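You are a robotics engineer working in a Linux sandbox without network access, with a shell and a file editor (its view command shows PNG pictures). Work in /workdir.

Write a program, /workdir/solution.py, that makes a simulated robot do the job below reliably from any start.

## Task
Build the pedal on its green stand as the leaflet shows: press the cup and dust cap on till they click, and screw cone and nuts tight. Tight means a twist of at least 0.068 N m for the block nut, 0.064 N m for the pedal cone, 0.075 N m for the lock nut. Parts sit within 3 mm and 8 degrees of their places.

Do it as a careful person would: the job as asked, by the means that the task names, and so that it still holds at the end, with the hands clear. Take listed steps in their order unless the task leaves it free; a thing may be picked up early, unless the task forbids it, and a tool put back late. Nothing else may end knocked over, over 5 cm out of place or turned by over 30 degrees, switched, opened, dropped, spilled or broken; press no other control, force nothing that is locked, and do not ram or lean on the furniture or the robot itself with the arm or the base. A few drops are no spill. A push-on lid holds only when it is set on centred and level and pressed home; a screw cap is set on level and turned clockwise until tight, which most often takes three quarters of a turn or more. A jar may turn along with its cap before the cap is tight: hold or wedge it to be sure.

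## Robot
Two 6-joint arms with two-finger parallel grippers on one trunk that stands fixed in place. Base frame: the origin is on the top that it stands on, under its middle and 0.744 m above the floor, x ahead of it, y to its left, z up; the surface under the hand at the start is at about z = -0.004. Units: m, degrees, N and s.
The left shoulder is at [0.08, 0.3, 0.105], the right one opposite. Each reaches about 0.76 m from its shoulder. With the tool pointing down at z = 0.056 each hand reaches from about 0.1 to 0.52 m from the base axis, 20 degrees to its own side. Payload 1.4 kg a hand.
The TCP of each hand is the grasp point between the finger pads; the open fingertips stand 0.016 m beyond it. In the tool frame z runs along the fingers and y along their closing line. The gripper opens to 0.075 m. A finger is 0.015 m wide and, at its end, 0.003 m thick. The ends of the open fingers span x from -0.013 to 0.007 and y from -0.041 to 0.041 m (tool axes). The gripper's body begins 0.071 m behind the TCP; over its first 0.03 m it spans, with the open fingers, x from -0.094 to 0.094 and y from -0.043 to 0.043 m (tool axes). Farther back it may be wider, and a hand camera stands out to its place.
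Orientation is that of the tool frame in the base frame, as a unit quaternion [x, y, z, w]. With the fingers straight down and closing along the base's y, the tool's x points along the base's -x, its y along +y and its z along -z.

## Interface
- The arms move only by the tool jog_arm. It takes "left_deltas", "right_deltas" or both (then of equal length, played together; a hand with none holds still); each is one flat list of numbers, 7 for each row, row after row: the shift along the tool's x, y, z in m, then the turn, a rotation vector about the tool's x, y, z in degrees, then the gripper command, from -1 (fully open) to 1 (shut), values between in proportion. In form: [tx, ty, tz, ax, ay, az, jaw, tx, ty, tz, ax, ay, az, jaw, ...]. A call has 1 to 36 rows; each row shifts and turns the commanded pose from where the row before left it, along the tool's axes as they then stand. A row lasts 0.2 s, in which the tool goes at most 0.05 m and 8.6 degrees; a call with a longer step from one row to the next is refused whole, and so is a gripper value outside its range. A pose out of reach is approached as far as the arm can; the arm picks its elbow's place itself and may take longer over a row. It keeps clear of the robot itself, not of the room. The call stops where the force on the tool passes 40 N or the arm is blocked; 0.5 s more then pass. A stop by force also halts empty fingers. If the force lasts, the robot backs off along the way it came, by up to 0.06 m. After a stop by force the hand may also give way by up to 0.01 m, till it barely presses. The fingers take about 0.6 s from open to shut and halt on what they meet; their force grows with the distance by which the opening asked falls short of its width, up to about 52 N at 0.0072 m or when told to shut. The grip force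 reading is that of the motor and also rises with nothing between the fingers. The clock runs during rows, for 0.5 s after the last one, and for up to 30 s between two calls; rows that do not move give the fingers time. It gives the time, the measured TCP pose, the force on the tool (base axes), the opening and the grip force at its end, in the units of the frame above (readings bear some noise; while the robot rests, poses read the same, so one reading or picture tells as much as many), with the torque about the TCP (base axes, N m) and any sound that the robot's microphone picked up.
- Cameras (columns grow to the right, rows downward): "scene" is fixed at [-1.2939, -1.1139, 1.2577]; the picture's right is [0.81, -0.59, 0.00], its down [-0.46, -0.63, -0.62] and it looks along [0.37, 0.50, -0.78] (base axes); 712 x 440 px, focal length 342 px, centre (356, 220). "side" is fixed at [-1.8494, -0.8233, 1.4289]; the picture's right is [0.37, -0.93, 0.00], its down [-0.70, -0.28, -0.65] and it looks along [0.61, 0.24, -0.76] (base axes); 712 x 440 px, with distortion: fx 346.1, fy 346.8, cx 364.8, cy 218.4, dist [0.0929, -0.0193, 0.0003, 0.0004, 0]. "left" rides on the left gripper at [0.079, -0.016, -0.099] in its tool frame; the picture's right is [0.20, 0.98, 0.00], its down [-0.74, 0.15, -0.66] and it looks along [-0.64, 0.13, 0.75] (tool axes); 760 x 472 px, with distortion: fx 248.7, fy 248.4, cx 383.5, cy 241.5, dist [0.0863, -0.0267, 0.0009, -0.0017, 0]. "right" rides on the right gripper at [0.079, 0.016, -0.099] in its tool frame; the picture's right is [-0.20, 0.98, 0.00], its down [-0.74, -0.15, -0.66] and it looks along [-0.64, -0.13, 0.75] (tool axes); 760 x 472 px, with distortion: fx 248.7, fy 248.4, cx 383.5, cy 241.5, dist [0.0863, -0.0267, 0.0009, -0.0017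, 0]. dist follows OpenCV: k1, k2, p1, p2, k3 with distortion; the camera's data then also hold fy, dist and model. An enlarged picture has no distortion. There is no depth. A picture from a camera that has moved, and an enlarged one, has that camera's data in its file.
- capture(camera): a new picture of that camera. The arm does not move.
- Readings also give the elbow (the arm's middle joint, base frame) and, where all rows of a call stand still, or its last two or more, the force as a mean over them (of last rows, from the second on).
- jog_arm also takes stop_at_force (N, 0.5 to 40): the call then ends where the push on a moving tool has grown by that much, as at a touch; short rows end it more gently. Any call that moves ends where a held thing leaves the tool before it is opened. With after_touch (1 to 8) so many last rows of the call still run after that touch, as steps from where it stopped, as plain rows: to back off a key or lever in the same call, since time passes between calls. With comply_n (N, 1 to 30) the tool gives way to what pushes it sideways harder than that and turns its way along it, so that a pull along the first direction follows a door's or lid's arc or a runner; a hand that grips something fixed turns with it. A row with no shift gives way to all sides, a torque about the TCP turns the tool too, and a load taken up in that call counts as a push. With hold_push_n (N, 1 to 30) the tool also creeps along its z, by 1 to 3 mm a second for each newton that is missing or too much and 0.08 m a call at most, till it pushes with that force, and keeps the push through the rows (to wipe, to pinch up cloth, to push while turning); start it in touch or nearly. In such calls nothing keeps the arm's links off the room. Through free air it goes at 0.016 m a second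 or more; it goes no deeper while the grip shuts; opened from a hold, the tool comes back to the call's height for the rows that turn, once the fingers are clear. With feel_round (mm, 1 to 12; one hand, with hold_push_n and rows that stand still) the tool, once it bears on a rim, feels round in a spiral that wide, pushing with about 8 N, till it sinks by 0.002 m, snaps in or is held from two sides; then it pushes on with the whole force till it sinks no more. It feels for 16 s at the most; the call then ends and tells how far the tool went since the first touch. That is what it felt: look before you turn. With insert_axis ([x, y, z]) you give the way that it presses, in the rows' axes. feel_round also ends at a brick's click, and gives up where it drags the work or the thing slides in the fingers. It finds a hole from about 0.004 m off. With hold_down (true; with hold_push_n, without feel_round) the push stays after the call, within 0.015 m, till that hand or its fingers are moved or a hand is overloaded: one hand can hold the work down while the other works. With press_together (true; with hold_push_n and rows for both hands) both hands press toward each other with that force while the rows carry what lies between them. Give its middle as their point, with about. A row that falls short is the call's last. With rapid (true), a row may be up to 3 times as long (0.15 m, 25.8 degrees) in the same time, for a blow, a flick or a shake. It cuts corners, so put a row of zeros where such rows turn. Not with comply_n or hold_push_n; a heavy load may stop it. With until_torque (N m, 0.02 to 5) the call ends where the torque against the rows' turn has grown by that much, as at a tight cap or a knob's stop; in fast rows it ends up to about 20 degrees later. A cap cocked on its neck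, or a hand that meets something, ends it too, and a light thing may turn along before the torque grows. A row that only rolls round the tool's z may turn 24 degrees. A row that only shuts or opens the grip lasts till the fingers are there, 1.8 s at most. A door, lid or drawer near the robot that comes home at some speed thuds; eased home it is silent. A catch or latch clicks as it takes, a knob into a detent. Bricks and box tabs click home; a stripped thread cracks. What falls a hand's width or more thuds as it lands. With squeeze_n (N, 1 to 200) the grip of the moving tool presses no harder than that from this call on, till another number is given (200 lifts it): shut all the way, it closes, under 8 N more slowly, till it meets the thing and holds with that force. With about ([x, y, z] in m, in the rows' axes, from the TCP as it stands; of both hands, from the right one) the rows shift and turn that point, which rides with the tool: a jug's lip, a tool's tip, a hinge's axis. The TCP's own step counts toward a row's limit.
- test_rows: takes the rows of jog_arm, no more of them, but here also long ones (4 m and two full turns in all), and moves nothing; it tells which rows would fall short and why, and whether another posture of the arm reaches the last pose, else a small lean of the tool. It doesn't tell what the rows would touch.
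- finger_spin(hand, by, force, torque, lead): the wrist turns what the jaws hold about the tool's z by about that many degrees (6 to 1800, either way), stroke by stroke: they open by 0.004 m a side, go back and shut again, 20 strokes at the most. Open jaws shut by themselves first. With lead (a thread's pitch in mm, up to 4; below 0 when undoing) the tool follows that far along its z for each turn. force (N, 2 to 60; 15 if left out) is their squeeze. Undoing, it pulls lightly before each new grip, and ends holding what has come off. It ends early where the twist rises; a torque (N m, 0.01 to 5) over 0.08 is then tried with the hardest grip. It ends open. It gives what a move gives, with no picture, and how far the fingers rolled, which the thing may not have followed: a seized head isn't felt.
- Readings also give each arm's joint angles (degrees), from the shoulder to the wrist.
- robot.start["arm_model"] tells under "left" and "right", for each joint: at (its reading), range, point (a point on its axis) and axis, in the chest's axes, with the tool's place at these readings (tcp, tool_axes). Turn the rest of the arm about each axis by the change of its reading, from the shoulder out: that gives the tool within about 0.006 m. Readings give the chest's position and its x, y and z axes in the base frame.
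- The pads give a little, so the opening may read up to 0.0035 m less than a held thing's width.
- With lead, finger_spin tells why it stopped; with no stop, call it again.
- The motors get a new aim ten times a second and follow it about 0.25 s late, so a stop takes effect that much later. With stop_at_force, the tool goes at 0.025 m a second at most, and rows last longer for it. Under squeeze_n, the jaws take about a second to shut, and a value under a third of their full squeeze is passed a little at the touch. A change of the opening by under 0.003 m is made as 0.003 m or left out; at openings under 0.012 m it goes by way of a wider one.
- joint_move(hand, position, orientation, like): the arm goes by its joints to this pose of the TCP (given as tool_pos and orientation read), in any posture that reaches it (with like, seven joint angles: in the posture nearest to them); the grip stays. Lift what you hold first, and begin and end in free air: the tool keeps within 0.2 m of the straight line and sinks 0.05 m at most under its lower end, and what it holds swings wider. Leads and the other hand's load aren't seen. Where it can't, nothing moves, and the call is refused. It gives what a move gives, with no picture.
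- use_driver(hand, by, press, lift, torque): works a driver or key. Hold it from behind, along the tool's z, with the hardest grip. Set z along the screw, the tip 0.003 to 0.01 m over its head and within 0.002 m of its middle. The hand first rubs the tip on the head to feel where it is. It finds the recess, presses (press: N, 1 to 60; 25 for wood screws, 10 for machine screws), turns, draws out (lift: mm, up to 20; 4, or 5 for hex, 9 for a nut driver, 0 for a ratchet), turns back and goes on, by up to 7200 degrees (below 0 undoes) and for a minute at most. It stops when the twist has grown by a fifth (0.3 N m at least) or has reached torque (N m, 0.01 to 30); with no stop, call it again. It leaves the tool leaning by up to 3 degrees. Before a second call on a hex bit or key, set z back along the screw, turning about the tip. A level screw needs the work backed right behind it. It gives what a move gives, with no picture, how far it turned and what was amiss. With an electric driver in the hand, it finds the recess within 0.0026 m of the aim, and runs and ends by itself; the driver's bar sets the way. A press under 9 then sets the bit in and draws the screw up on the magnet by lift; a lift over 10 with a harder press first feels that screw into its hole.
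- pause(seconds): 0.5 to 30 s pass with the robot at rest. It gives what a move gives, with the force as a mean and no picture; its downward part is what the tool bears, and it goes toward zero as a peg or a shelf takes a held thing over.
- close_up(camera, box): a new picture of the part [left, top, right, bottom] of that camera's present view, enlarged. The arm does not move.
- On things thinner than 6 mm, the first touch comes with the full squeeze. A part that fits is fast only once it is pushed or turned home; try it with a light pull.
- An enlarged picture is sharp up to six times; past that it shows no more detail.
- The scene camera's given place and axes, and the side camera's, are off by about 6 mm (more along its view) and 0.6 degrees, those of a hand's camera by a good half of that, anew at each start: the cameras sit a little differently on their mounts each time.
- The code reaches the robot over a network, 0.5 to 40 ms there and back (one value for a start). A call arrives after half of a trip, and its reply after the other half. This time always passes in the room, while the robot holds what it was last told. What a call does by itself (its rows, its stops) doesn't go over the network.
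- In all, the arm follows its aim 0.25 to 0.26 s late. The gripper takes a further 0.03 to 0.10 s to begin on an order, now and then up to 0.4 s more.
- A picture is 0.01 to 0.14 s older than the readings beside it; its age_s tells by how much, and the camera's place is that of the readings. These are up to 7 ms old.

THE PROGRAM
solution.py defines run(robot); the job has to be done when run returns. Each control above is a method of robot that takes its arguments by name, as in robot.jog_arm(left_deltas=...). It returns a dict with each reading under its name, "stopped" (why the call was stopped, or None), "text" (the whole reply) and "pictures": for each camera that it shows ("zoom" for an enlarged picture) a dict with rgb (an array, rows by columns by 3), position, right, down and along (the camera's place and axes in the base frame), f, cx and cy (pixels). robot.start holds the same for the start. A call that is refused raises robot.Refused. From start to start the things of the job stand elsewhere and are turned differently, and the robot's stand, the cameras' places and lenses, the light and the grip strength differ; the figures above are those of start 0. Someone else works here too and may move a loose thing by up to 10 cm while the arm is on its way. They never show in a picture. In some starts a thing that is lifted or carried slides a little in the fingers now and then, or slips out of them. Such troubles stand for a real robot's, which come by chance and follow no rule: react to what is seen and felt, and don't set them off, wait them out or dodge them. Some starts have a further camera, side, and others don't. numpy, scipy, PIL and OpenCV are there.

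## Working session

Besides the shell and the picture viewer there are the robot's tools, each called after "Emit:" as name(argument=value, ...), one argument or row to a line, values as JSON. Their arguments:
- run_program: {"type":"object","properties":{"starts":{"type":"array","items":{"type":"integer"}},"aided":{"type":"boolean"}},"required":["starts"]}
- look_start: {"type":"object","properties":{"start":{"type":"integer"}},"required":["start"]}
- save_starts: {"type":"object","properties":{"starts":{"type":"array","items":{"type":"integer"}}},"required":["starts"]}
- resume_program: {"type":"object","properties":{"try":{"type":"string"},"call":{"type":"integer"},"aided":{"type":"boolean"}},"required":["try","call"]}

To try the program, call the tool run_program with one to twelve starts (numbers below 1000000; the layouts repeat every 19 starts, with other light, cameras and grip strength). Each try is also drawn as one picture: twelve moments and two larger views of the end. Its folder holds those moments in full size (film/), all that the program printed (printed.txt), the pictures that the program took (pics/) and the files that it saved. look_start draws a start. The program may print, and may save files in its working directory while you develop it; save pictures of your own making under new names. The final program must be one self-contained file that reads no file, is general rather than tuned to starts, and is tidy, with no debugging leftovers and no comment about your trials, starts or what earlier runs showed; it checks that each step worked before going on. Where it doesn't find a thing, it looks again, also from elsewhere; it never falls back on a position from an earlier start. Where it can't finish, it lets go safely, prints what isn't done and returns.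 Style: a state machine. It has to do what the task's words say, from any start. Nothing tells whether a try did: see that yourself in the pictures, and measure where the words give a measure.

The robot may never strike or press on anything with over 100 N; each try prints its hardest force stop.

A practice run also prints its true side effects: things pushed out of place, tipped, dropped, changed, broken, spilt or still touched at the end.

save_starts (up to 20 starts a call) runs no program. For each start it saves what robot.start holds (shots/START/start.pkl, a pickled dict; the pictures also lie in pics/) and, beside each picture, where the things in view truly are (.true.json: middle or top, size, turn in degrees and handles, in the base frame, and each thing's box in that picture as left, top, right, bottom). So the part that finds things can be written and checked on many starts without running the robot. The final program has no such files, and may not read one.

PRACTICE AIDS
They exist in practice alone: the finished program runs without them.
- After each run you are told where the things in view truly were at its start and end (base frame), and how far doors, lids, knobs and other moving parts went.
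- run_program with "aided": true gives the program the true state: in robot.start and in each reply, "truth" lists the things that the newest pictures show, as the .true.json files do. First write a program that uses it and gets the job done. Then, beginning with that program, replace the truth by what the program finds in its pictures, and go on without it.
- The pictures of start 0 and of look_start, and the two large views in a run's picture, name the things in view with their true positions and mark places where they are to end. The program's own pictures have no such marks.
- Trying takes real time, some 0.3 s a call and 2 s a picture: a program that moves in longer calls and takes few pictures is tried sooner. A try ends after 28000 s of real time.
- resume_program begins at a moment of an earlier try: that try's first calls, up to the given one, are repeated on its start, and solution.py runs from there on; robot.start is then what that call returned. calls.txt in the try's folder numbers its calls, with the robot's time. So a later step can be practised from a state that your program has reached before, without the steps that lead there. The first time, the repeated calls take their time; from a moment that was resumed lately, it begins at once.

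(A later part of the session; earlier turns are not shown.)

```bash
cd /workdir && cat src/j_plan.py
```

```text
from i_gauge import *


# ---------------------------------------------------------------- choosing grips

@dataclass(eq=False)
class Grip:
    """A way to hold a part: its pose in the hand, and the band by which it is held."""
    frame: np.ndarray
    band: Band
    cost: float = 0.0

    @property
    def width(self):
        return self.band.width * MM

    def moved(self, by):
        return Grip(self.frame @ by, self.band, self.cost)

    def hand(self, place):
        return place @ inverse(self.frame)


@dataclass(eq=False)
class Descent:
    """A straight approach to a part's place, from the motor angles above to those below; way points back along it."""
    arm: Arm
    grip: Grip
    place: np.ndarray
    opening: float
    above: np.ndarray
    below: np.ndarray
    cost: float
    way: np.ndarray

    @property
    def yaw(self):
        return heading(self.place[:3, 0])


def cheapest(choices):
    return min(filter(None, choices), key=lambda choice: choice.cost, default=None)


def grip_at(band, edge, lean, cost=0.0):
    """The grip whose fingertips reach to the height edge of a part, and lean by that angle from its axis."""
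    axes = hand_axes(0, lean)
    reach = (TIP_CORNERS - PAD) @ axes[2]
    height = edge - (reach.min() if abs(lean) <= np.pi / 2 else reach.max())
    return Grip(inverse(pose((band.x * MM, 0, height) - axes @ PAD, axes)), band, cost)


def grips(kind, leans):
    for band, lean in itertools.product(kind.bands, leans):
        edge, best = (band.lowest, 35) if abs(lean) <= 90 else (band.highest, -155)
        if edge is not None:
            grip = grip_at(band, edge * MM, lean * DEG, band.cost + abs(wrap((lean - best) * DEG)))
            yield grip.moved(pose(axes=rotation(-EZ * band.turns[0] * DEG)))


def grip_of(part):
    return Grip(part.frame, part.band)


def around(grip):
    """The opening at which the fingers pass around a part's corners."""
    return 1.1 * grip.width + 6.5 * MM


def turned_over(kind):
    return pose(2 * kind.shape.middle[2] * EZ, rotation(EX * np.pi))


def variants(kind, grip):
    """The grips that hold a part just as this one does, for all that can be told."""
    turned_ones = [grip.moved(pose(axes=rotation(EZ * (turn - grip.band.turns[0]) * DEG))) for turn in grip.band.turns]
    return turned_ones + [each.moved(turned_over(kind)) for each in turned_ones if kind.reversible]


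def upright_grip(kind, grip):
    """The same grip with a reversible part counted as standing the way up that suits the hand."""
    return grip.moved(turned_over(kind)) if kind.reversible and grip.frame[:3, 2] @ (0.5, 0, 1) > 0 else grip


class Planner:
    """Finds grips, and poses for them, that the arms reach with room to spare."""
    MARGIN = 4.5 * DEG
    HOVER = 22 * MM
    LEANS = (35, 27, 42, 18, 50, 60, 70, 80, 90, 8, -5, -20)
    ODD_LEANS = (-35, -50, -65, -80, -100, -115, -125, -135, -150, -165, 180, 165, 150, 135, 125, 115, 105)
    MEETING_RANGE = (0, -40, 45, -60, 35, -105), (100, 50, 150, 75, 145, 105)

    def __init__(self, cell):
        self.cell = cell
        self.postures = cell.random.uniform(*self.MEETING_RANGE, (15000, 6)) * DEG

    def strain(self, arm, angles):
        """How awkward a posture is; after a setback also how far it is out of favour, by chance."""
        near_limit = max(0.0, 1 - arm.real.margin(angles) / (12 * DEG))
        whim = 0.15 * min(self.cell.setbacks, 3) * self.cell.random.random()
        return near_limit + 0.25 * (angles[4] - np.pi / 2) ** 2 + 0.15 * angles[5] ** 2 + max(0.0, 1 - angles[2]) + whim

    def crowding(self, arm, angles, hand, opening, without=()):
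        """How close a posture comes to things, or None if it is too close."""
        bodies, links = arm.hand_bodies(hand, opening), arm.link_bodies(angles)
        floor, furniture, small = self.cell.floor, self.cell.furniture, self.cell.small_things(without)
        return tightness((bodies[:2], floor, 0, 1), (bodies[2:], floor + small, 8, 20), (bodies[:2], small, 0.8, 5),
                         (bodies + links, furniture, 12, 30), (bodies, links[:1], 15, 30), (links[1:], floor + small, 12, 25),
                         (bodies + links[1:], arm.twin.link_bodies(arm.PARKED)[:1], 30, 70))

    def descent(self, arm, grip, place, opening, rises, without=(), way=EZ):
        """The way to a place from the farthest of rises (least, most) that the arm can make."""
        hand = grip.hand(place)
        angles = below = arm.reach(hand)
        cost = 0.0
        for rise in np.unique(np.r_[np.arange(0, rises[1], 12 * MM), rises]):
            higher = None if angles is None else arm.reach(shifted(hand, rise * way), angles)
            crowding = None if higher is None else self.crowding(arm, higher, shifted(hand, rise * way), opening, without)
            if crowding is None:
                if rise <= rises[0]:
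                    return None
                cost += 6 * (rises[1] - rise)
                break
            angles, cost = higher, max(cost, crowding + self.strain(arm, higher))
        return Descent(arm, grip, place, opening, angles, below, cost + grip.cost, way)

    def easiest(self, arm, options, work_out, enough=3):
        """The best descent for the (grip, place) options, of which those with easy postures are tried first."""
        postures = [(arm.reach(grip.hand(place)), grip, place) for grip, place in options]
        postures = sorted((p for p in postures if p[0] is not None), key=lambda p: self.strain(arm, p[0]))
        return cheapest(itertools.islice(filter(None, (work_out(grip, place) for _, grip, place in postures)), enough))

    def picking(self, arm, part, grip, place):
        """The way down to a part that lies at place, or that is to lie there."""
        def work_out(variant, _):
            for spare in (22, 14, 8):
                descent = self.descent(arm, variant, place, grip.width + spare * MM, (least, max(least, 115 * MM)), [part])
                if descent:
                    eye = (variant.hand(place) @ arm.mount)[:3, 3] + 20 * MM * EZ
                    unseen = hidden(apply(place, part.shape.corners), eye, self.cell.things([part])[2:], 0).mean()
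                    descent.cost += 2 * unseen + (22 - spare) / 20
                    return descent
            return None

        least = 175 * MM - place[2, 3] if apply(place, part.shape.corners)[:, 2].min() > 50 * MM else 35 * MM
        hands = [(variant, variant.hand(place)) for variant in variants(part.kind, grip)]
        return self.easiest(arm, [(variant, place) for variant, hand in hands
                                  if abs(hand[2, 1]) < np.sin(12 * DEG) and hand[2, 2] < -np.cos(62 * DEG)], work_out)

    def placing(self, arm, step, grip, part):
        """The way down the step's rod or spindle, as far as the fingers can go along."""
        def work_out(_, place):
            for drop in np.unique(np.minimum([0, 2, 4, 7, 10, 15], max(0, step.mouths[-1] - 3 - step.rest))) * MM:
                rise = step.mouths[0] * MM + self.HOVER - place[2, 3] - drop
                descent = self.descent(arm, grip, shifted(place, drop * EZ), grip.width + 5 * MM, (rise, rise), [part])
                if descent:
                    descent.cost += drop / (60 * MM if step.kind.thin else 8 * MM)
                    return descent
            return None

        folds = step.kind.folds if step.kind.keyed else 24
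        return self.easiest(arm, [(grip, step.frame(step.rest * MM, 2 * np.pi * k / folds)) for k in range(folds)], work_out, 2)

    def delivering(self, part, step):
        """The way onto the pedal for a part that is held; one that swivels may come to it aslant."""
        turns = np.array([0, -10, 10, -20, 20, -30, 30] if part.kind.swivels else [0]) * DEG
        held = (Grip(turned(part.frame, EY * turn, part.frame[:3, 3]), part.band) for turn in turns)
        return next(filter(None, (self.placing(part.holder, step, grip, part) for grip in held)), None)

    def building(self, part, step):
        """The (arm, grip) pairs with which a part can be built in, with the cost of that in the grip; the best first."""
        descents = filter(None, (self.placing(arm, step, grip, part)
                                 for arm in self.cell.arms for grip in grips(part.kind, self.LEANS)))
        return [(d.arm, Grip(d.grip.frame, d.grip.band, d.cost)) for d in sorted(descents, key=lambda d: d.cost)]

    def direct(self, part, place, building):
        """The best descent to a part with one of the grips in which it can be built in."""
        best = None
        for arm, grip in building:
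            if best is None or grip.cost + 0.3 < best.cost:
                best = cheapest([best, self.picking(arm, part, grip, place)])
        return best

    def meeting(self, giver, part, held, grip):
        """(How tight it is, the way of approach in the giver's hand) if one hand is to take what the other holds."""
        hand, cost = grip.hand(held.frame), 0.0
        way, mine = unit(EZ - hand[:3, 2]), giver.hand_bodies(HERE, held.width) + giver.hand_bodies(HERE, held.width + 12 * MM)
        for gap, spare in ((0, 0), (0, 18), (8, 18), (20, 18), (45, 18)):
            theirs = giver.twin.hand_bodies(shifted(hand, gap * MM * way), grip.width + spare * MM)
            tight = tightness((theirs[:2], mine[:2] + mine[4:6], 2, 8), (theirs[2:], mine[2:6], 12, 40), (theirs[:2], mine[2:4], 12, 30))
            if tight is None:
                return None
            cost = max(cost, tight)
        unseen = hidden(apply(held.frame, part.shape.corners), (hand @ giver.twin.mount)[:3, 3], mine[:4], 0).mean()
        return cost + 2 * unseen, way

    def handing(self, giver, part, held, building):
        """The giver's motor angles, and the other arm's descent, for taking over a part in the grip held; or None."""
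        def traits(hands):
            return np.hstack([hands[:, :3, 3], 0.15 * hands[:, :3, 0], 0.15 * hands[:, :3, 2]])

        taker = giver.twin
        meetings = [(variant, self.meeting(giver, part, held, variant))
                    for arm, grip in building if arm is taker for variant in variants(part.kind, grip)]
        meetings = sorted(((Grip(grip.frame, grip.band, grip.cost + meeting[0]), meeting[1])
                           for grip, meeting in meetings if meeting), key=lambda meeting: meeting[0].cost)
        if not meetings:
            return None
        offers, takes = (np.array([arm.real.forward(angles) for angles in self.postures]) for arm in (giver, taker))
        handy, tree, choices = np.nonzero(np.abs(offers[:, 2, 3] - 0.3) < 0.12)[0], KDTree(traits(takes)), []
        for grip, way in meetings[:24]:
            for index in handy[np.argsort(tree.query(traits(offers[handy] @ grip.hand(held.frame)))[0])[:6]]:
                angles, offer = self.postures[index], offers[index]
                descent = self.descent(taker, grip, offer @ held.frame, grip.width + 18 * MM, (40 * MM, 60 * MM), [part],
                                       offer[:3, :3] @ way)
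                if descent and self.apart(giver, angles, descent):
                    choices.append((descent.cost + self.strain(giver, angles), angles, descent))
        return min(choices, key=lambda choice: choice[0])[1:] if choices else None

    def apart(self, giver, angles, descent):
        """Whether the giver, at these motor angles, is clear of all things and of the arm that takes over."""
        taker, hand, links = descent.arm, descent.grip.hand(descent.place), giver.link_bodies(angles)
        mine, theirs = giver.hand_bodies(giver.real.forward(angles), 40 * MM), taker.link_bodies(descent.below)
        tight = tightness((mine, self.cell.things() + links[:1] + theirs, 45, 46), (mine, [(CLUTTER, HERE)], 25, 26),
                          (links, self.cell.things()[2:] + theirs + taker.hand_bodies(hand, 40 * MM), 25, 26))
        return tight is not None and all(giver.told_gap(angles, at, 10 * MM) >= 10 * MM for at in (descent.below, descent.above))

    def clearings(self, part):
        """A few free spots on the board, those first that lie within easy reach of both arms."""
        spots = apply(self.cell.board, np.array(list(itertools.product(range(-220, 221, 10), range(-80, 81, 10), [0]))) * MM)
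        for shape, frame in self.cell.small_things([part]):
            spots = spots[shape.box_gap(apply(inverse(frame), spots)) > part.shape.radius + 18 * MM]
        while len(spots):
            spot = spots[np.argmin(sum((np.linalg.norm(spots - arm.foot, axis=1) - 0.3) ** 2 for arm in self.cell.arms))]
            spots = spots[np.linalg.norm(spots - spot, axis=1) > 70 * MM]
            yield spot

    def setting_down(self, arm, part, held, building=None):
        """A descent that lays a part on the board; with building, so that it can then be built in without more ado."""
        for spot, tilt in itertools.product(itertools.islice(self.clearings(part), 6), part.kind.rests):
            for attitude in part.kind.attitudes(tilt, 30 * DEG):
                descent = self.picking(arm, part, held, shifted(attitude, spot))
                if descent and (building is None or self.direct(part, descent.place, building)):
                    return descent
        return None

    def fetching(self, parts, building):
        """The one of the parts, and the descent to it, by which it gets to the pedal with the least regripping."""
        direct = {self.direct(part, part.frame, building): part for part in parts}
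        if any(direct):
            return direct[cheapest(direct)], cheapest(direct)
        taken = {self.picking(arm, part, grip, part.frame): part for part in parts for arm in self.cell.arms
                 for grip in grips(part.kind, self.LEANS + self.ODD_LEANS)}
        pickings = sorted(filter(None, taken), key=lambda descent: descent.cost - 0.7 * descent.grip.cost)
        for sequel, descent in itertools.product((self.handing, self.setting_down), pickings[:8]):
            if sequel(descent.arm, taken[descent], descent.grip, building):
                return taken[descent], descent
        return taken[cheapest(taken)], cheapest(taken)

    # screwing and pressing

    def stack(self, step):
        """The parts that the fingertips come close to, by design, while they fix a part."""
        return [part for part in self.cell.parts if part.step and (part.step.x == step.x or part.kind is PLATE)]

    def fixing(self, arm, part, grip, azimuth):
        """The way down to a part on the pedal for open fingers that lean toward azimuth."""
        place = part.step.held_at(part.frame[2, 3], azimuth)
        rise = 180 * MM - apply(grip.hand(place), TIP_CORNERS)[:, 2].min()
        return self.descent(arm, grip, place, around(grip), (rise, rise), self.stack(part.step))

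    def pressing(self, part):
        hold, found = part.step.hold, []
        for arm, lean in itertools.product(self.cell.arms, np.array([12, 20, 28, 36, 45]) * DEG):
            options = [(grip_at(hold, hold.lowest * MM, lean, 2 * lean), part.step.frame(part.frame[2, 3], turn * DEG))
                       for turn in ALL_ROUND]
            found.append(self.easiest(arm, options, lambda grip, place: self.fixing(arm, part, grip, heading(place[:3, 0]))))
        return cheapest(found)

    def turning(self, part):
        """The best (descent to a nut, angle through which the hand can swing, half of it to either side)."""
        step, choices = part.step, []
        for arm, lean in itertools.product(self.cell.arms, np.array([14, 21, 28, 36, 45]) * DEG):
            grip, arc = grip_at(step.hold, step.hold.lowest * MM, lean), []
            for azimuth in heading(-arm.foot) + np.arange(-90, 91, 5) * DEG:
                angles, crowding = arm.reach(grip.hand(shifted(step.held_at(part.frame[2, 3], azimuth), 3 * MM * EZ))), None
                if arm.real.margin(angles) > self.MARGIN:
                    crowding = self.crowding(arm, angles, grip.hand(step.held_at(0, azimuth)), around(grip), self.stack(step))
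                arc = [] if crowding is None else [*arc, (azimuth, crowding + 0.3 * self.strain(arm, angles))]
                eye = (grip.hand(step.held_at(0, azimuth)) @ arm.mount)[:3, 3]
                shown = not STAND.hides(apply(step.frame(), np.array([(0, 3.5, 10.5), (0, -3.5, 10.5)]) * MM), eye, 0).any()
                for first in range(len(arc) - 5 if shown or not step.x else 0):
                    span, worst = azimuth - arc[first][0], max(cost for _, cost in arc[first:])
                    choices.append((worst + 3 / span + lean, arm, grip, azimuth, span))
        for _, arm, grip, azimuth, span in sorted(choices, key=lambda choice: choice[0]):
            descent = self.fixing(arm, part, grip, azimuth - span / 2)
            if descent:
                return descent, span
        return None, 0.0
```

```bash
cd /workdir && cat src/k_skill.py src/l_fix.py
```

```text
from j_plan import *


# ---------------------------------------------------------------- handling parts

AT_PART = np.diag([1, 1, 1, 0.02, 0.02, 0.02])
CLICKS = "click", "snap"


class Handler:
    """Picks parts up, regrips them and threads them on, guided by both hand cameras."""

    def __init__(self, cell, gauge):
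        self.cell, self.gauge = cell, gauge

    def shows(self, arm, part):
        """Whether a part shows about where it is thought to be."""
        if self.gauge.inspect(arm, part):
            return True
        part.doubt = part.doubt + (slip(part, 2) if part.holder else resting_doubt(part.kind, part.frame, 7 * MM))
        self.gauge.loosen(arm, 2)
        return self.gauge.inspect(arm, part)

    def take(self, part, descent):
        """Comes up to a part in stages, with a look after each, and closes the fingers on it."""
        arm, grip, way = descent.arm, descent.grip, descent.way
        arm.set_opening(descent.opening if part.holder else arm.WIDEST)
        self.cell.enter(descent)
        self.gauge.loosen(arm, 3 if part.holder else 0)
        clear = (apply(part.place, part.shape.corners) @ way).max() - (apply(grip.hand(part.place), TIP_CORNERS) @ way).min()
        for gap, tolerance in ((clear + 8 * MM, 2 * MM), (2 * MM, 1.5 * MM)):
            if not self.shows(arm, part):
                if not part.holder:
                    part.lose()
                raise Setback(f"the {part.kind.name} is not where it was")
            arm.set_opening(descent.opening)
            goal = shifted(grip.hand(part.place), min(gap, (arm.hand - grip.hand(part.place))[:3, 3] @ way) * way)
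            arm.glide(goal)
            arm.settle(goal, apply(goal, PAD), AT_PART, tolerance)
        for attempt in range(4):
            self.gauge.inspect(arm, part)
            goal = grip.hand(part.place)
            if attempt == 3 or arm.miss(goal, apply(goal, PAD), AT_PART) < 0.8 * MM:
                break
            arm.settle(goal, apply(goal, PAD), AT_PART, 0.6 * MM)
        self.grasp(arm, part, grip)

    def grasp(self, arm, part, grip):
        frame = inverse(arm.hand) @ part.place
        arm.set_opening(0, squeeze_n=part.kind.squeeze)
        trace("  grasp", arm.side, difference(frame, grip.frame) / np.repeat([MM, DEG], 3), "width", arm.width, grip.width, arm.reply[arm.side + "_grip_force"])  # DEV
        if not arm.holds(grip.width):
            raise Setback(f"the fingers missed the {part.kind.name}")
        frame = shifted(frame, -EY * apply(frame, apply(inverse(grip.frame), PAD))[1])
        part.pass_to(arm, upright_grip(part.kind, Grip(frame, grip.band)).frame)
        part.band, part.doubt = grip.band, slip(part, 1.0)

    def check_hold(self, arm):
        """Makes sure that the fingers still hold their part, and looks how it sits in them."""
        part = arm.part
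        if not arm.holds(part.band.width * MM):
            raise Setback(f"the {part.kind.name} has left the fingers")
        part.doubt = part.doubt + slip(part, 1.0)
        seen = self.gauge.inspect(arm, part)  # DEV
        trace("  hold", seen, arm.width, part.frame[:3, 3] / MM, part.frame[:3, 2].round(3)); return  # DEV
        self.gauge.inspect(arm, part)

    def pick(self, part, descent):
        arm = descent.arm
        self.cell.make_room(descent)
        self.take(part, descent)
        arm.glide(shifted(arm.hand, 14 * MM * EZ), 4 * MM, free=False)
        arm.back_out()
        self.check_hold(arm)

    def hand_over(self, part, angles, descent):
        giver, taker = part.holder, descent.arm
        self.cell.park(taker, [angles])
        self.cell.travel(giver, angles)
        self.check_hold(giver)
        self.take(part, descent)
        giver.way_out = -descent.way, giver.hand[:3, 3] - 30 * MM * descent.way
        giver.let_go(giver.width + 14 * MM)
        giver.back_out()
        taker.back_out()
        self.check_hold(taker)

    def set_down(self, part, descent):
        arm, planned = descent.arm, part.frame
        self.cell.make_room(descent)
        self.cell.enter(descent)
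        self.check_hold(arm)
        hand = descent.grip.hand(descent.place) @ planned @ inverse(part.frame)
        arm.glide(shifted(hand, 8 * MM * EZ))
        arm.glide(shifted(hand, -2.5 * MM * EZ), 2 * MM, free=False)
        part.pass_to(None, descent.place)
        part.doubt = resting_doubt(part.kind, part.frame, 5 * MM)
        arm.let_go(arm.width + 8 * MM)
        arm.set_opening(descent.opening)
        arm.back_out()

    # threading on

    def post_watcher(self, arm, places):
        """Brings the other arm to where it is clear of a part held at the places, and sees the first from aside."""
        watcher, middle = arm.twin, places[0][:3, 3]
        hands = [place @ inverse(arm.part.frame) for place in places]
        sight = unit((hands[0] @ arm.mount)[:2, 3] - middle[:2])
        worker = [body for hand in hands if arm.reach(hand) is not None
                  for body in arm.hand_bodies(hand, arm.width) + arm.link_bodies(arm.reach(hand))]

        def cost(offsets, postures):
            distance = np.linalg.norm(offsets, axis=1)
            return (5 * distance + 2.5 * (np.abs(unit(offsets[:, :2]) @ sight) - 0.35) ** 2
                    + 2 * (offsets[:, 2] / distance - 0.35) ** 2 + 0.05 * np.linalg.norm(postures - watcher.angles, axis=1))

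        def full_cost(angles):
            camera = watcher.camera(watcher.real.forward(angles), self.cell.things()[2:] + worker[:7])
            points = visible_edges([(arm.part.shape, places[0])], camera.eye)[0]
            shown = camera.sees(points[points[:, 2] < middle[2] + 30 * MM]).mean()
            return cost(camera.eye[None] - middle, angles[None])[0] - 1.6 * min(shown, 0.55)

        watcher.set_opening(watcher.WIDEST)
        points = middle + np.array([(0, 0, -16), (14, 0, 0), (-14, 0, 0), (0, 14, 0), (0, -14, 0), (0, 0, 20)]) * MM
        postures = self.cell.viewpoints(watcher, points, cost, self.cell.furniture + worker[2:7], also=worker)
        self.cell.go_to_any(watcher, sorted(itertools.islice(postures, 40), key=full_cost)[self.cell.setbacks:])

    def measure(self, arm, sliding=0.25):
        arm.part.doubt = arm.part.doubt + slip(arm.part, sliding)
        return self.gauge.measure(arm.part, self.cell.arms)

    def hand_for(self, descent, place):
        """The hand's pose that has the held part at place, turned no more from the planned one than is needed."""
        part, planned = descent.arm.part, descent.grip.hand(descent.place)[:3, :3]
        hand = place @ inverse(part.frame)
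        if part.kind.swivels:
            axes = rotation(0.5 * rotation_vector(hand[:3, :3] @ planned.T) * (1, 1, 0)) @ planned
            return pose(place[:3, 3] - axes @ part.frame[:3, 3], axes)
        return hand if part.kind.keyed else turned(hand, EZ * wrap(heading(planned[:, 1]) - heading(hand[:3, 1])), place[:3, 3])

    def line_up(self, descent, place, weights, tolerance):
        """Brings the held part to a place in free air until the cameras see it there."""
        arm = descent.arm
        for attempt in range(8):
            goal = self.hand_for(descent, place)
            if norm(arm.part.place[:3, 3] - place[:3, 3]) > 4 * MM:
                arm.glide(goal, 5 * MM)
            arm.settle(goal, place[:3, 3], weights, 0.8 * tolerance)
            self.measure(arm)
            if arm.miss(self.hand_for(descent, place), place[:3, 3], weights) < tolerance * (1 + 0.15 * attempt):
                break

    def thread_on(self, descent, mouth, gaps):
        """Gets the held part past a mouth. The elbow alone makes the last move, so that it runs true."""
        arm, part = descent.arm, descent.arm.part
        hand, jacobian = arm.real.jacobian(arm.angles)
        way = lever(part.place[:3, 3] - hand[:3, 3]) @ jacobian[:, 2]
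        lean = 0.006 if part.kind.swivels else 0.015
        weights = np.diag([1, 1, 0.3, lean, lean, 0.03 if part.kind is PLATE else 0.006])
        weights[:2, 2] = -way[:2] / way[2]
        for gap in gaps:
            self.line_up(descent, nudged(mouth, way * gap / way[2]), weights, max(0.18 * gap, 0.45 * MM))
        arm.drive([arm.angles + np.eye(6)[2] * (mouth[2, 3] - 4 * MM - part.place[2, 3]) / way[2]], free=False)
        for attempt in range(5):
            trace("  entering")  # DEV
            seen, off = self.measure(arm, 0.6), part.place[:3, 3] - mouth[:3, 3]
            if seen and off[2] < -2 * MM and norm(off[:2]) < (4 * MM if part.kind in (BARREL, CAP) else 2.5 * MM):
                return True
            if attempt < 4:
                place = shifted(mouth, -4 * MM * EZ - 0.4 * MM * attempt * unit(off * (1, 1, 0)))
                arm.nudge(self.hand_for(descent, place), place[:3, 3], AT_PART, free=False)
        arm.glide(shifted(arm.hand, (mouth[2, 3] + 4 * MM - part.place[2, 3]) * EZ), 4 * MM, free=False)
        self.measure(arm, 1.0)
        return False

    def lower(self, descent, place):
        """Slides the held part down in stages, each of which presses only lightly on whatever stops it."""
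        arm, part = descent.arm, descent.arm.part
        for stage in itertools.count():
            goal = shifted(place, max(0.0, part.place[2, 3] - place[2, 3] - min(8 + 6 * stage, 20) * MM) * EZ)
            arm.glide(self.hand_for(descent, goal), 4 * MM, free=False)
            if goal[2, 3] == place[2, 3] or part.place[2, 3] > goal[2, 3] + 4 * MM:
                return

    def put_on(self, part, step, descent):
        """Threads the held part on, slides it down as far as it goes and lets go of it."""
        arm, planned = descent.arm, part.frame
        self.cell.make_room(descent)
        self.cell.enter(descent)
        self.check_hold(arm)
        if norm(difference(part.frame, planned) / np.repeat([2.5 * MM, 9 * DEG], 3)) > 1 + part.kind.height / (40 * MM):
            raise Setback(f"the {part.kind.name} has slid in the fingers")
        self.post_watcher(arm, [step.frame((step.mouths[-1] + 3) * MM, descent.yaw), descent.place, part.place])
        self.measure(arm)
        for height in np.array(step.mouths) * MM:
            mouth, gaps = step.frame(height, descent.yaw), np.array([8, 2.5]) * MM
            if height < step.mouths[0] * MM:
                self.lower(descent, shifted(mouth, 3 * MM * EZ))
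                gaps = [1.5 * MM]
            if not (self.thread_on(descent, mouth, gaps) or any(self.thread_on(descent, mouth, gaps[-1:]) for _ in range(2))):
                raise Setback(f"the {part.kind.name} does not go on")
            trace("  entered True")  # DEV
        for attempt in range(6):
            self.lower(descent, shifted(descent.place, min(attempt, 2) * 0.8 * MM * level(2.4 * attempt) - 1 * MM * EZ))
            self.measure(arm, 0.6)
            if part.place[2, 3] < descent.place[2, 3] + 2.5 * MM:
                break
        self.gauge.teach(arm)
        part.build_in(step, part.place[2, 3], heading(part.place[:3, 0]))
        arm.let_go(arm.width + 8 * MM)
        arm.back_out()

    # checking

    def find_on_pedal(self, part, heights, arms):
        """Looks for a part at each of the heights on its rod or spindle in turn, and tells whether it shows."""
        yaw = heading(part.frame[:3, 0])
        for height in heights:
            part.frame = part.step.frame(height, yaw)
            part.doubt = spread(np.array([0.6, 0.6, 0.7 if part.kind is CAGE else 2]) * MM, np.array([2, 2, 5]) * DEG)
            if self.gauge.measure(part, arms, part.kind.spins(10 * DEG) if part.kind is not PLATE else [HERE]) \
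                    and part.frame[2, 3] > (part.step.seat - 3) * MM:
                return True
        part.frame = part.step.frame(heights[0], yaw)
        return False

    def look_down(self, part):
        """Brings a camera to where it looks steeply down on a part, from a side chosen by chance. Gives its arm."""
        points = part.frame[:3, 3] + np.array([(15, 0, 0), (-15, 0, 0), (0, 15, 0), (0, -15, 0), (0, 0, 25)]) * MM
        best = 0.15 * EZ + 0.07 * level(self.cell.random.uniform(0, 2 * np.pi))
        for arm in sorted(self.cell.arms, key=lambda arm: norm(arm.foot)):
            self.cell.park(arm.twin)
            arm.set_opening(arm.WIDEST)
            if self.cell.go_to_any(arm, self.cell.viewpoints(arm, points, lambda offsets, _: np.linalg.norm(offsets - best, axis=1),
                                                             self.cell.furniture)):
                return arm
        raise Setback(f"no camera gets a view of the {part.kind.name}")

    def locate_built(self, part):
        """Measures a part that has been let go of on the pedal, and tells whether it is there."""
        heights = np.arange(part.step.rest * MM, part.frame[2, 3] + 2 * MM, 3 * MM) if part.frame[2, 3] > part.step.rest * MM \
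            else [part.frame[2, 3]]
        trace("  released")  # DEV
        if part.kind is not CAGE and self.find_on_pedal(part, heights, self.cell.arms):
            return True
        return any(self.find_on_pedal(part, heights, [self.look_down(part)]) for _ in range(3))

    def sits_well(self, part):
        askew = part.kind.keyed and abs(wrap(heading(part.frame[:3, 0]), np.pi / 2)) > 5.5 * DEG
        return part.frame[2, 3] < (part.step.rest + 2.5) * MM and not askew
from k_skill import *


# ---------------------------------------------------------------- screwing and pressing

class Fixer:
    """Screws nuts tight in strokes about their axis, and presses parts home."""
    AT_NUT = np.diag([0.5, 0.5, 1, 0.01, 0.01, 0.01])
    IDLE_TWIST = 0.11  # what the joints' friction adds to the reading, until that has been measured
    SPARE_TWIST = 0.04
    PITCH = 1 * MM

    def __init__(self, cell, gauge, planner):
        self.cell, self.gauge, self.planner = cell, gauge, planner

    def look_at(self, arm, part, doubt=0.3 * MM):
        """Measures the hand against the pedal, and a part's height and turn on it. Tells whether the part shows."""
        part.frame = part.step.frame(part.frame[2, 3], heading(part.frame[:3, 0]))
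        part.doubt = spread(np.array([0.1 * MM, 0.1 * MM, doubt]), np.array([0.3, 0.3, 6]) * DEG)
        return bool(self.gauge.measure(part, [arm], part.kind.spins(10 * DEG)))

    def height_of(self, arm, part, doubt):
        for size in (1, 3):
            if self.look_at(arm, part, size * doubt):
                return part.frame[2, 3]
            self.gauge.loosen(arm, 1)
        raise Setback(f"the {part.kind.name} does not show on the pedal")

    def come_down(self, descent, part):
        """Brings the open fingers down to just over a part on the pedal."""
        arm, hand = descent.arm, descent.grip.hand(descent.place)
        self.cell.make_room(descent)
        arm.set_opening(descent.opening + 6 * MM)
        self.cell.enter(descent)
        for rise in (arm.hand[2, 3] - hand[2, 3] - 4 * MM, 8 * MM):
            self.look_at(arm, part)
            arm.glide(shifted(hand, rise * EZ), 6 * MM)
            arm.settle(shifted(hand, rise * EZ), apply(hand, PAD), AT_PART, 1.5 * MM)
        self.look_at(arm, part)
        self.gauge.teach(arm)
        arm.set_opening(descent.opening)

    def swing(self, descent, part, start, end, lift):
        """Takes the hand round a nut's axis from one azimuth to another."""
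        arm, path = descent.arm, [descent.arm.angles]
        for azimuth in np.linspace(start, end, int(abs(end - start) / (7.5 * DEG)) + 2)[1:]:
            path.append(arm.reach(shifted(descent.grip.hand(part.step.held_at(part.frame[2, 3], azimuth)), lift * EZ), path[-1]))
            if path[-1] is None:
                raise Setback(f"the {arm.side} arm cannot swing round the {part.kind.name}")
        arm.drive(path[1:], free=lift > 0)

    def twist(self, arm, enough):
        """The torque with which the arm turns clockwise, its own friction included; read again if it is enough."""
        readings = [arm.reply[arm.side + "_ft_torque"][2]]
        while np.mean(readings) > enough and len(readings) < 3:
            arm.rest()
            readings.append(arm.reply[arm.side + "_ft_torque"][2])
        return np.mean(readings)

    def stroke(self, descent, part, azimuths, squeeze, enough):
        """Grips the nut and turns it through the azimuths until the twist is enough. Gives the twist at each stop."""
        arm, hand, twists = descent.arm, descent.grip.hand(part.step.held_at(part.frame[2, 3], azimuths[0])), []
        arm.settle(hand, apply(hand, PAD), self.AT_NUT, 0.9 * MM, 3)
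        arm.set_opening(0, squeeze_n=squeeze)
        trace("  shut", round(azimuths[0] / DEG), arm.width, arm.reply[arm.side + "_grip_force"])  # DEV
        for start, end in itertools.pairwise(azimuths):
            if not 0.8 < arm.width / descent.grip.width < 1.2:
                raise Setback(f"the fingers are not on the {part.kind.name}")
            self.swing(descent, part, start, end, -0.5 * MM)
            twists.append(self.twist(arm, enough))
            trace("  turned", round(end / DEG), arm.width, arm.reply[arm.side + "_grip_force"], twists[-1])  # DEV
            if twists[-1] > enough:
                break
        arm.let_go(descent.opening)
        return twists

    def screw(self, part):
        """Runs a nut down, and tightens it until the twist has twice exceeded the idle one by more than is asked."""
        descent, span = self.planner.turning(part)
        if descent is None:
            raise Setback(f"no arm can turn the {part.kind.name}")
        arm, step, high, low = descent.arm, part.step, descent.yaw + span / 2, descent.yaw - span / 2
        trace("  turning", arm.side, "lean", np.arccos(-descent.grip.frame[2, 2]) / DEG, high / DEG, span / DEG)  # DEV
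        self.come_down(descent, part)
        for start, end in itertools.pairwise((descent.yaw, low, high)):
            self.swing(descent, part, start, end, 3 * MM)
            self.look_at(arm, part)
            self.gauge.teach(arm)
        idle, heights, proofs, stalls = [self.IDLE_TWIST] * 3, [np.inf] * 2, 0, 0
        while proofs < 2 and stalls * span < 1200 * DEG:
            heights.append(self.height_of(arm, part, 0.4 * MM))
            stalled = min(heights[:-2]) - heights[-1] < 0.7 * self.PITCH * span / (2 * np.pi)
            near, start = stalled or proofs or heights[-1] < (step.seat + 0.8) * MM, high
            square = high - 25 * DEG + wrap(heading(part.frame[:3, 0]) - high + 55 * DEG, 60 * DEG)
            if near and low + 20 * DEG < square < high - 8 * DEG:
                start = square
                self.swing(descent, part, high, start, 1 * MM)
                self.look_at(arm, part)
            azimuths = np.linspace(start, low, round((start - low) / (20 * DEG)) + 1 if near or len(idle) < 8 else 2)
            enough = np.median(idle) + step.torque + self.SPARE_TWIST
            squeeze = np.interp(stalls * span / DEG, (400, 900), (26, 45)) if near else 12
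            twists = self.stroke(descent, part, azimuths, squeeze, enough)
            proofs, stalls, idle = proofs + (twists[-1] > enough), stalls + stalled, idle + ([] if near else twists)
            part.frame = shifted(part.frame, -EZ * self.PITCH * span / (2 * np.pi) * (not near))
            self.swing(descent, part, azimuths[len(twists)], high if proofs < 2 else descent.yaw, 1 * MM)
        arm.back_out()
        if proofs < 2 or heights[-1] > (step.seat + 2) * MM:
            raise Setback(f"the {part.kind.name} does not get tight on its seat")

    def press(self, part):
        """Pushes a part straight down, harder and harder, until it clicks."""
        descent = self.planner.pressing(part)
        if descent is None:
            raise Setback(f"no arm can press the {part.kind.name}")
        arm = descent.arm
        trace("  pressing", arm.side, "lean", np.arccos(-descent.grip.frame[2, 2]) / DEG, descent.yaw / DEG)  # DEV
        self.come_down(descent, part)
        for rise in (2 * MM, 0):
            hand = descent.grip.hand(part.step.frame(part.frame[2, 3] + rise, descent.yaw))
            arm.settle(hand, apply(hand, PAD), AT_PART, 0.7 * MM)
            self.gauge.measure(part, [arm])
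        arm.set_opening(0, squeeze_n=30)
        if not arm.holds(descent.grip.width):
            raise Setback(f"the fingers are not on the {part.kind.name}")
        angles, (hand, jacobian) = arm.angles, arm.real.jacobian(arm.angles)
        tip = apply(hand, TIP_CORNERS[1])
        give = -(lever(tip - hand[:3, 3]) @ jacobian)[2] / arm.STIFFNESS
        self.cell.hush()
        for force in range(4, 53, 4):
            stopped = arm.command([angles + give * (force - k) for k in (2, 0, 0)])
            moved = apply(arm.real.forward(arm.angles), TIP_CORNERS[1]) - tip
            trace("  push", force, moved / MM, arm.reply[arm.side + "_wrist_force"], arm.width, stopped)  # DEV
            if stopped or self.cell.heard(*CLICKS) or norm(moved[:2]) > 7 * MM or moved[2] < -(12 + 0.4 * force) * MM:
                break
        arm.command(np.linspace(arm.aim, angles, 5)[1:])
        arm.let_go(descent.opening)
        arm.back_out()
        if not self.cell.heard(*CLICKS) and self.height_of(arm, part, 2 * MM) > (part.step.seat + 0.7) * MM:
            raise Setback(f"the {part.kind.name} has not gone home")
```

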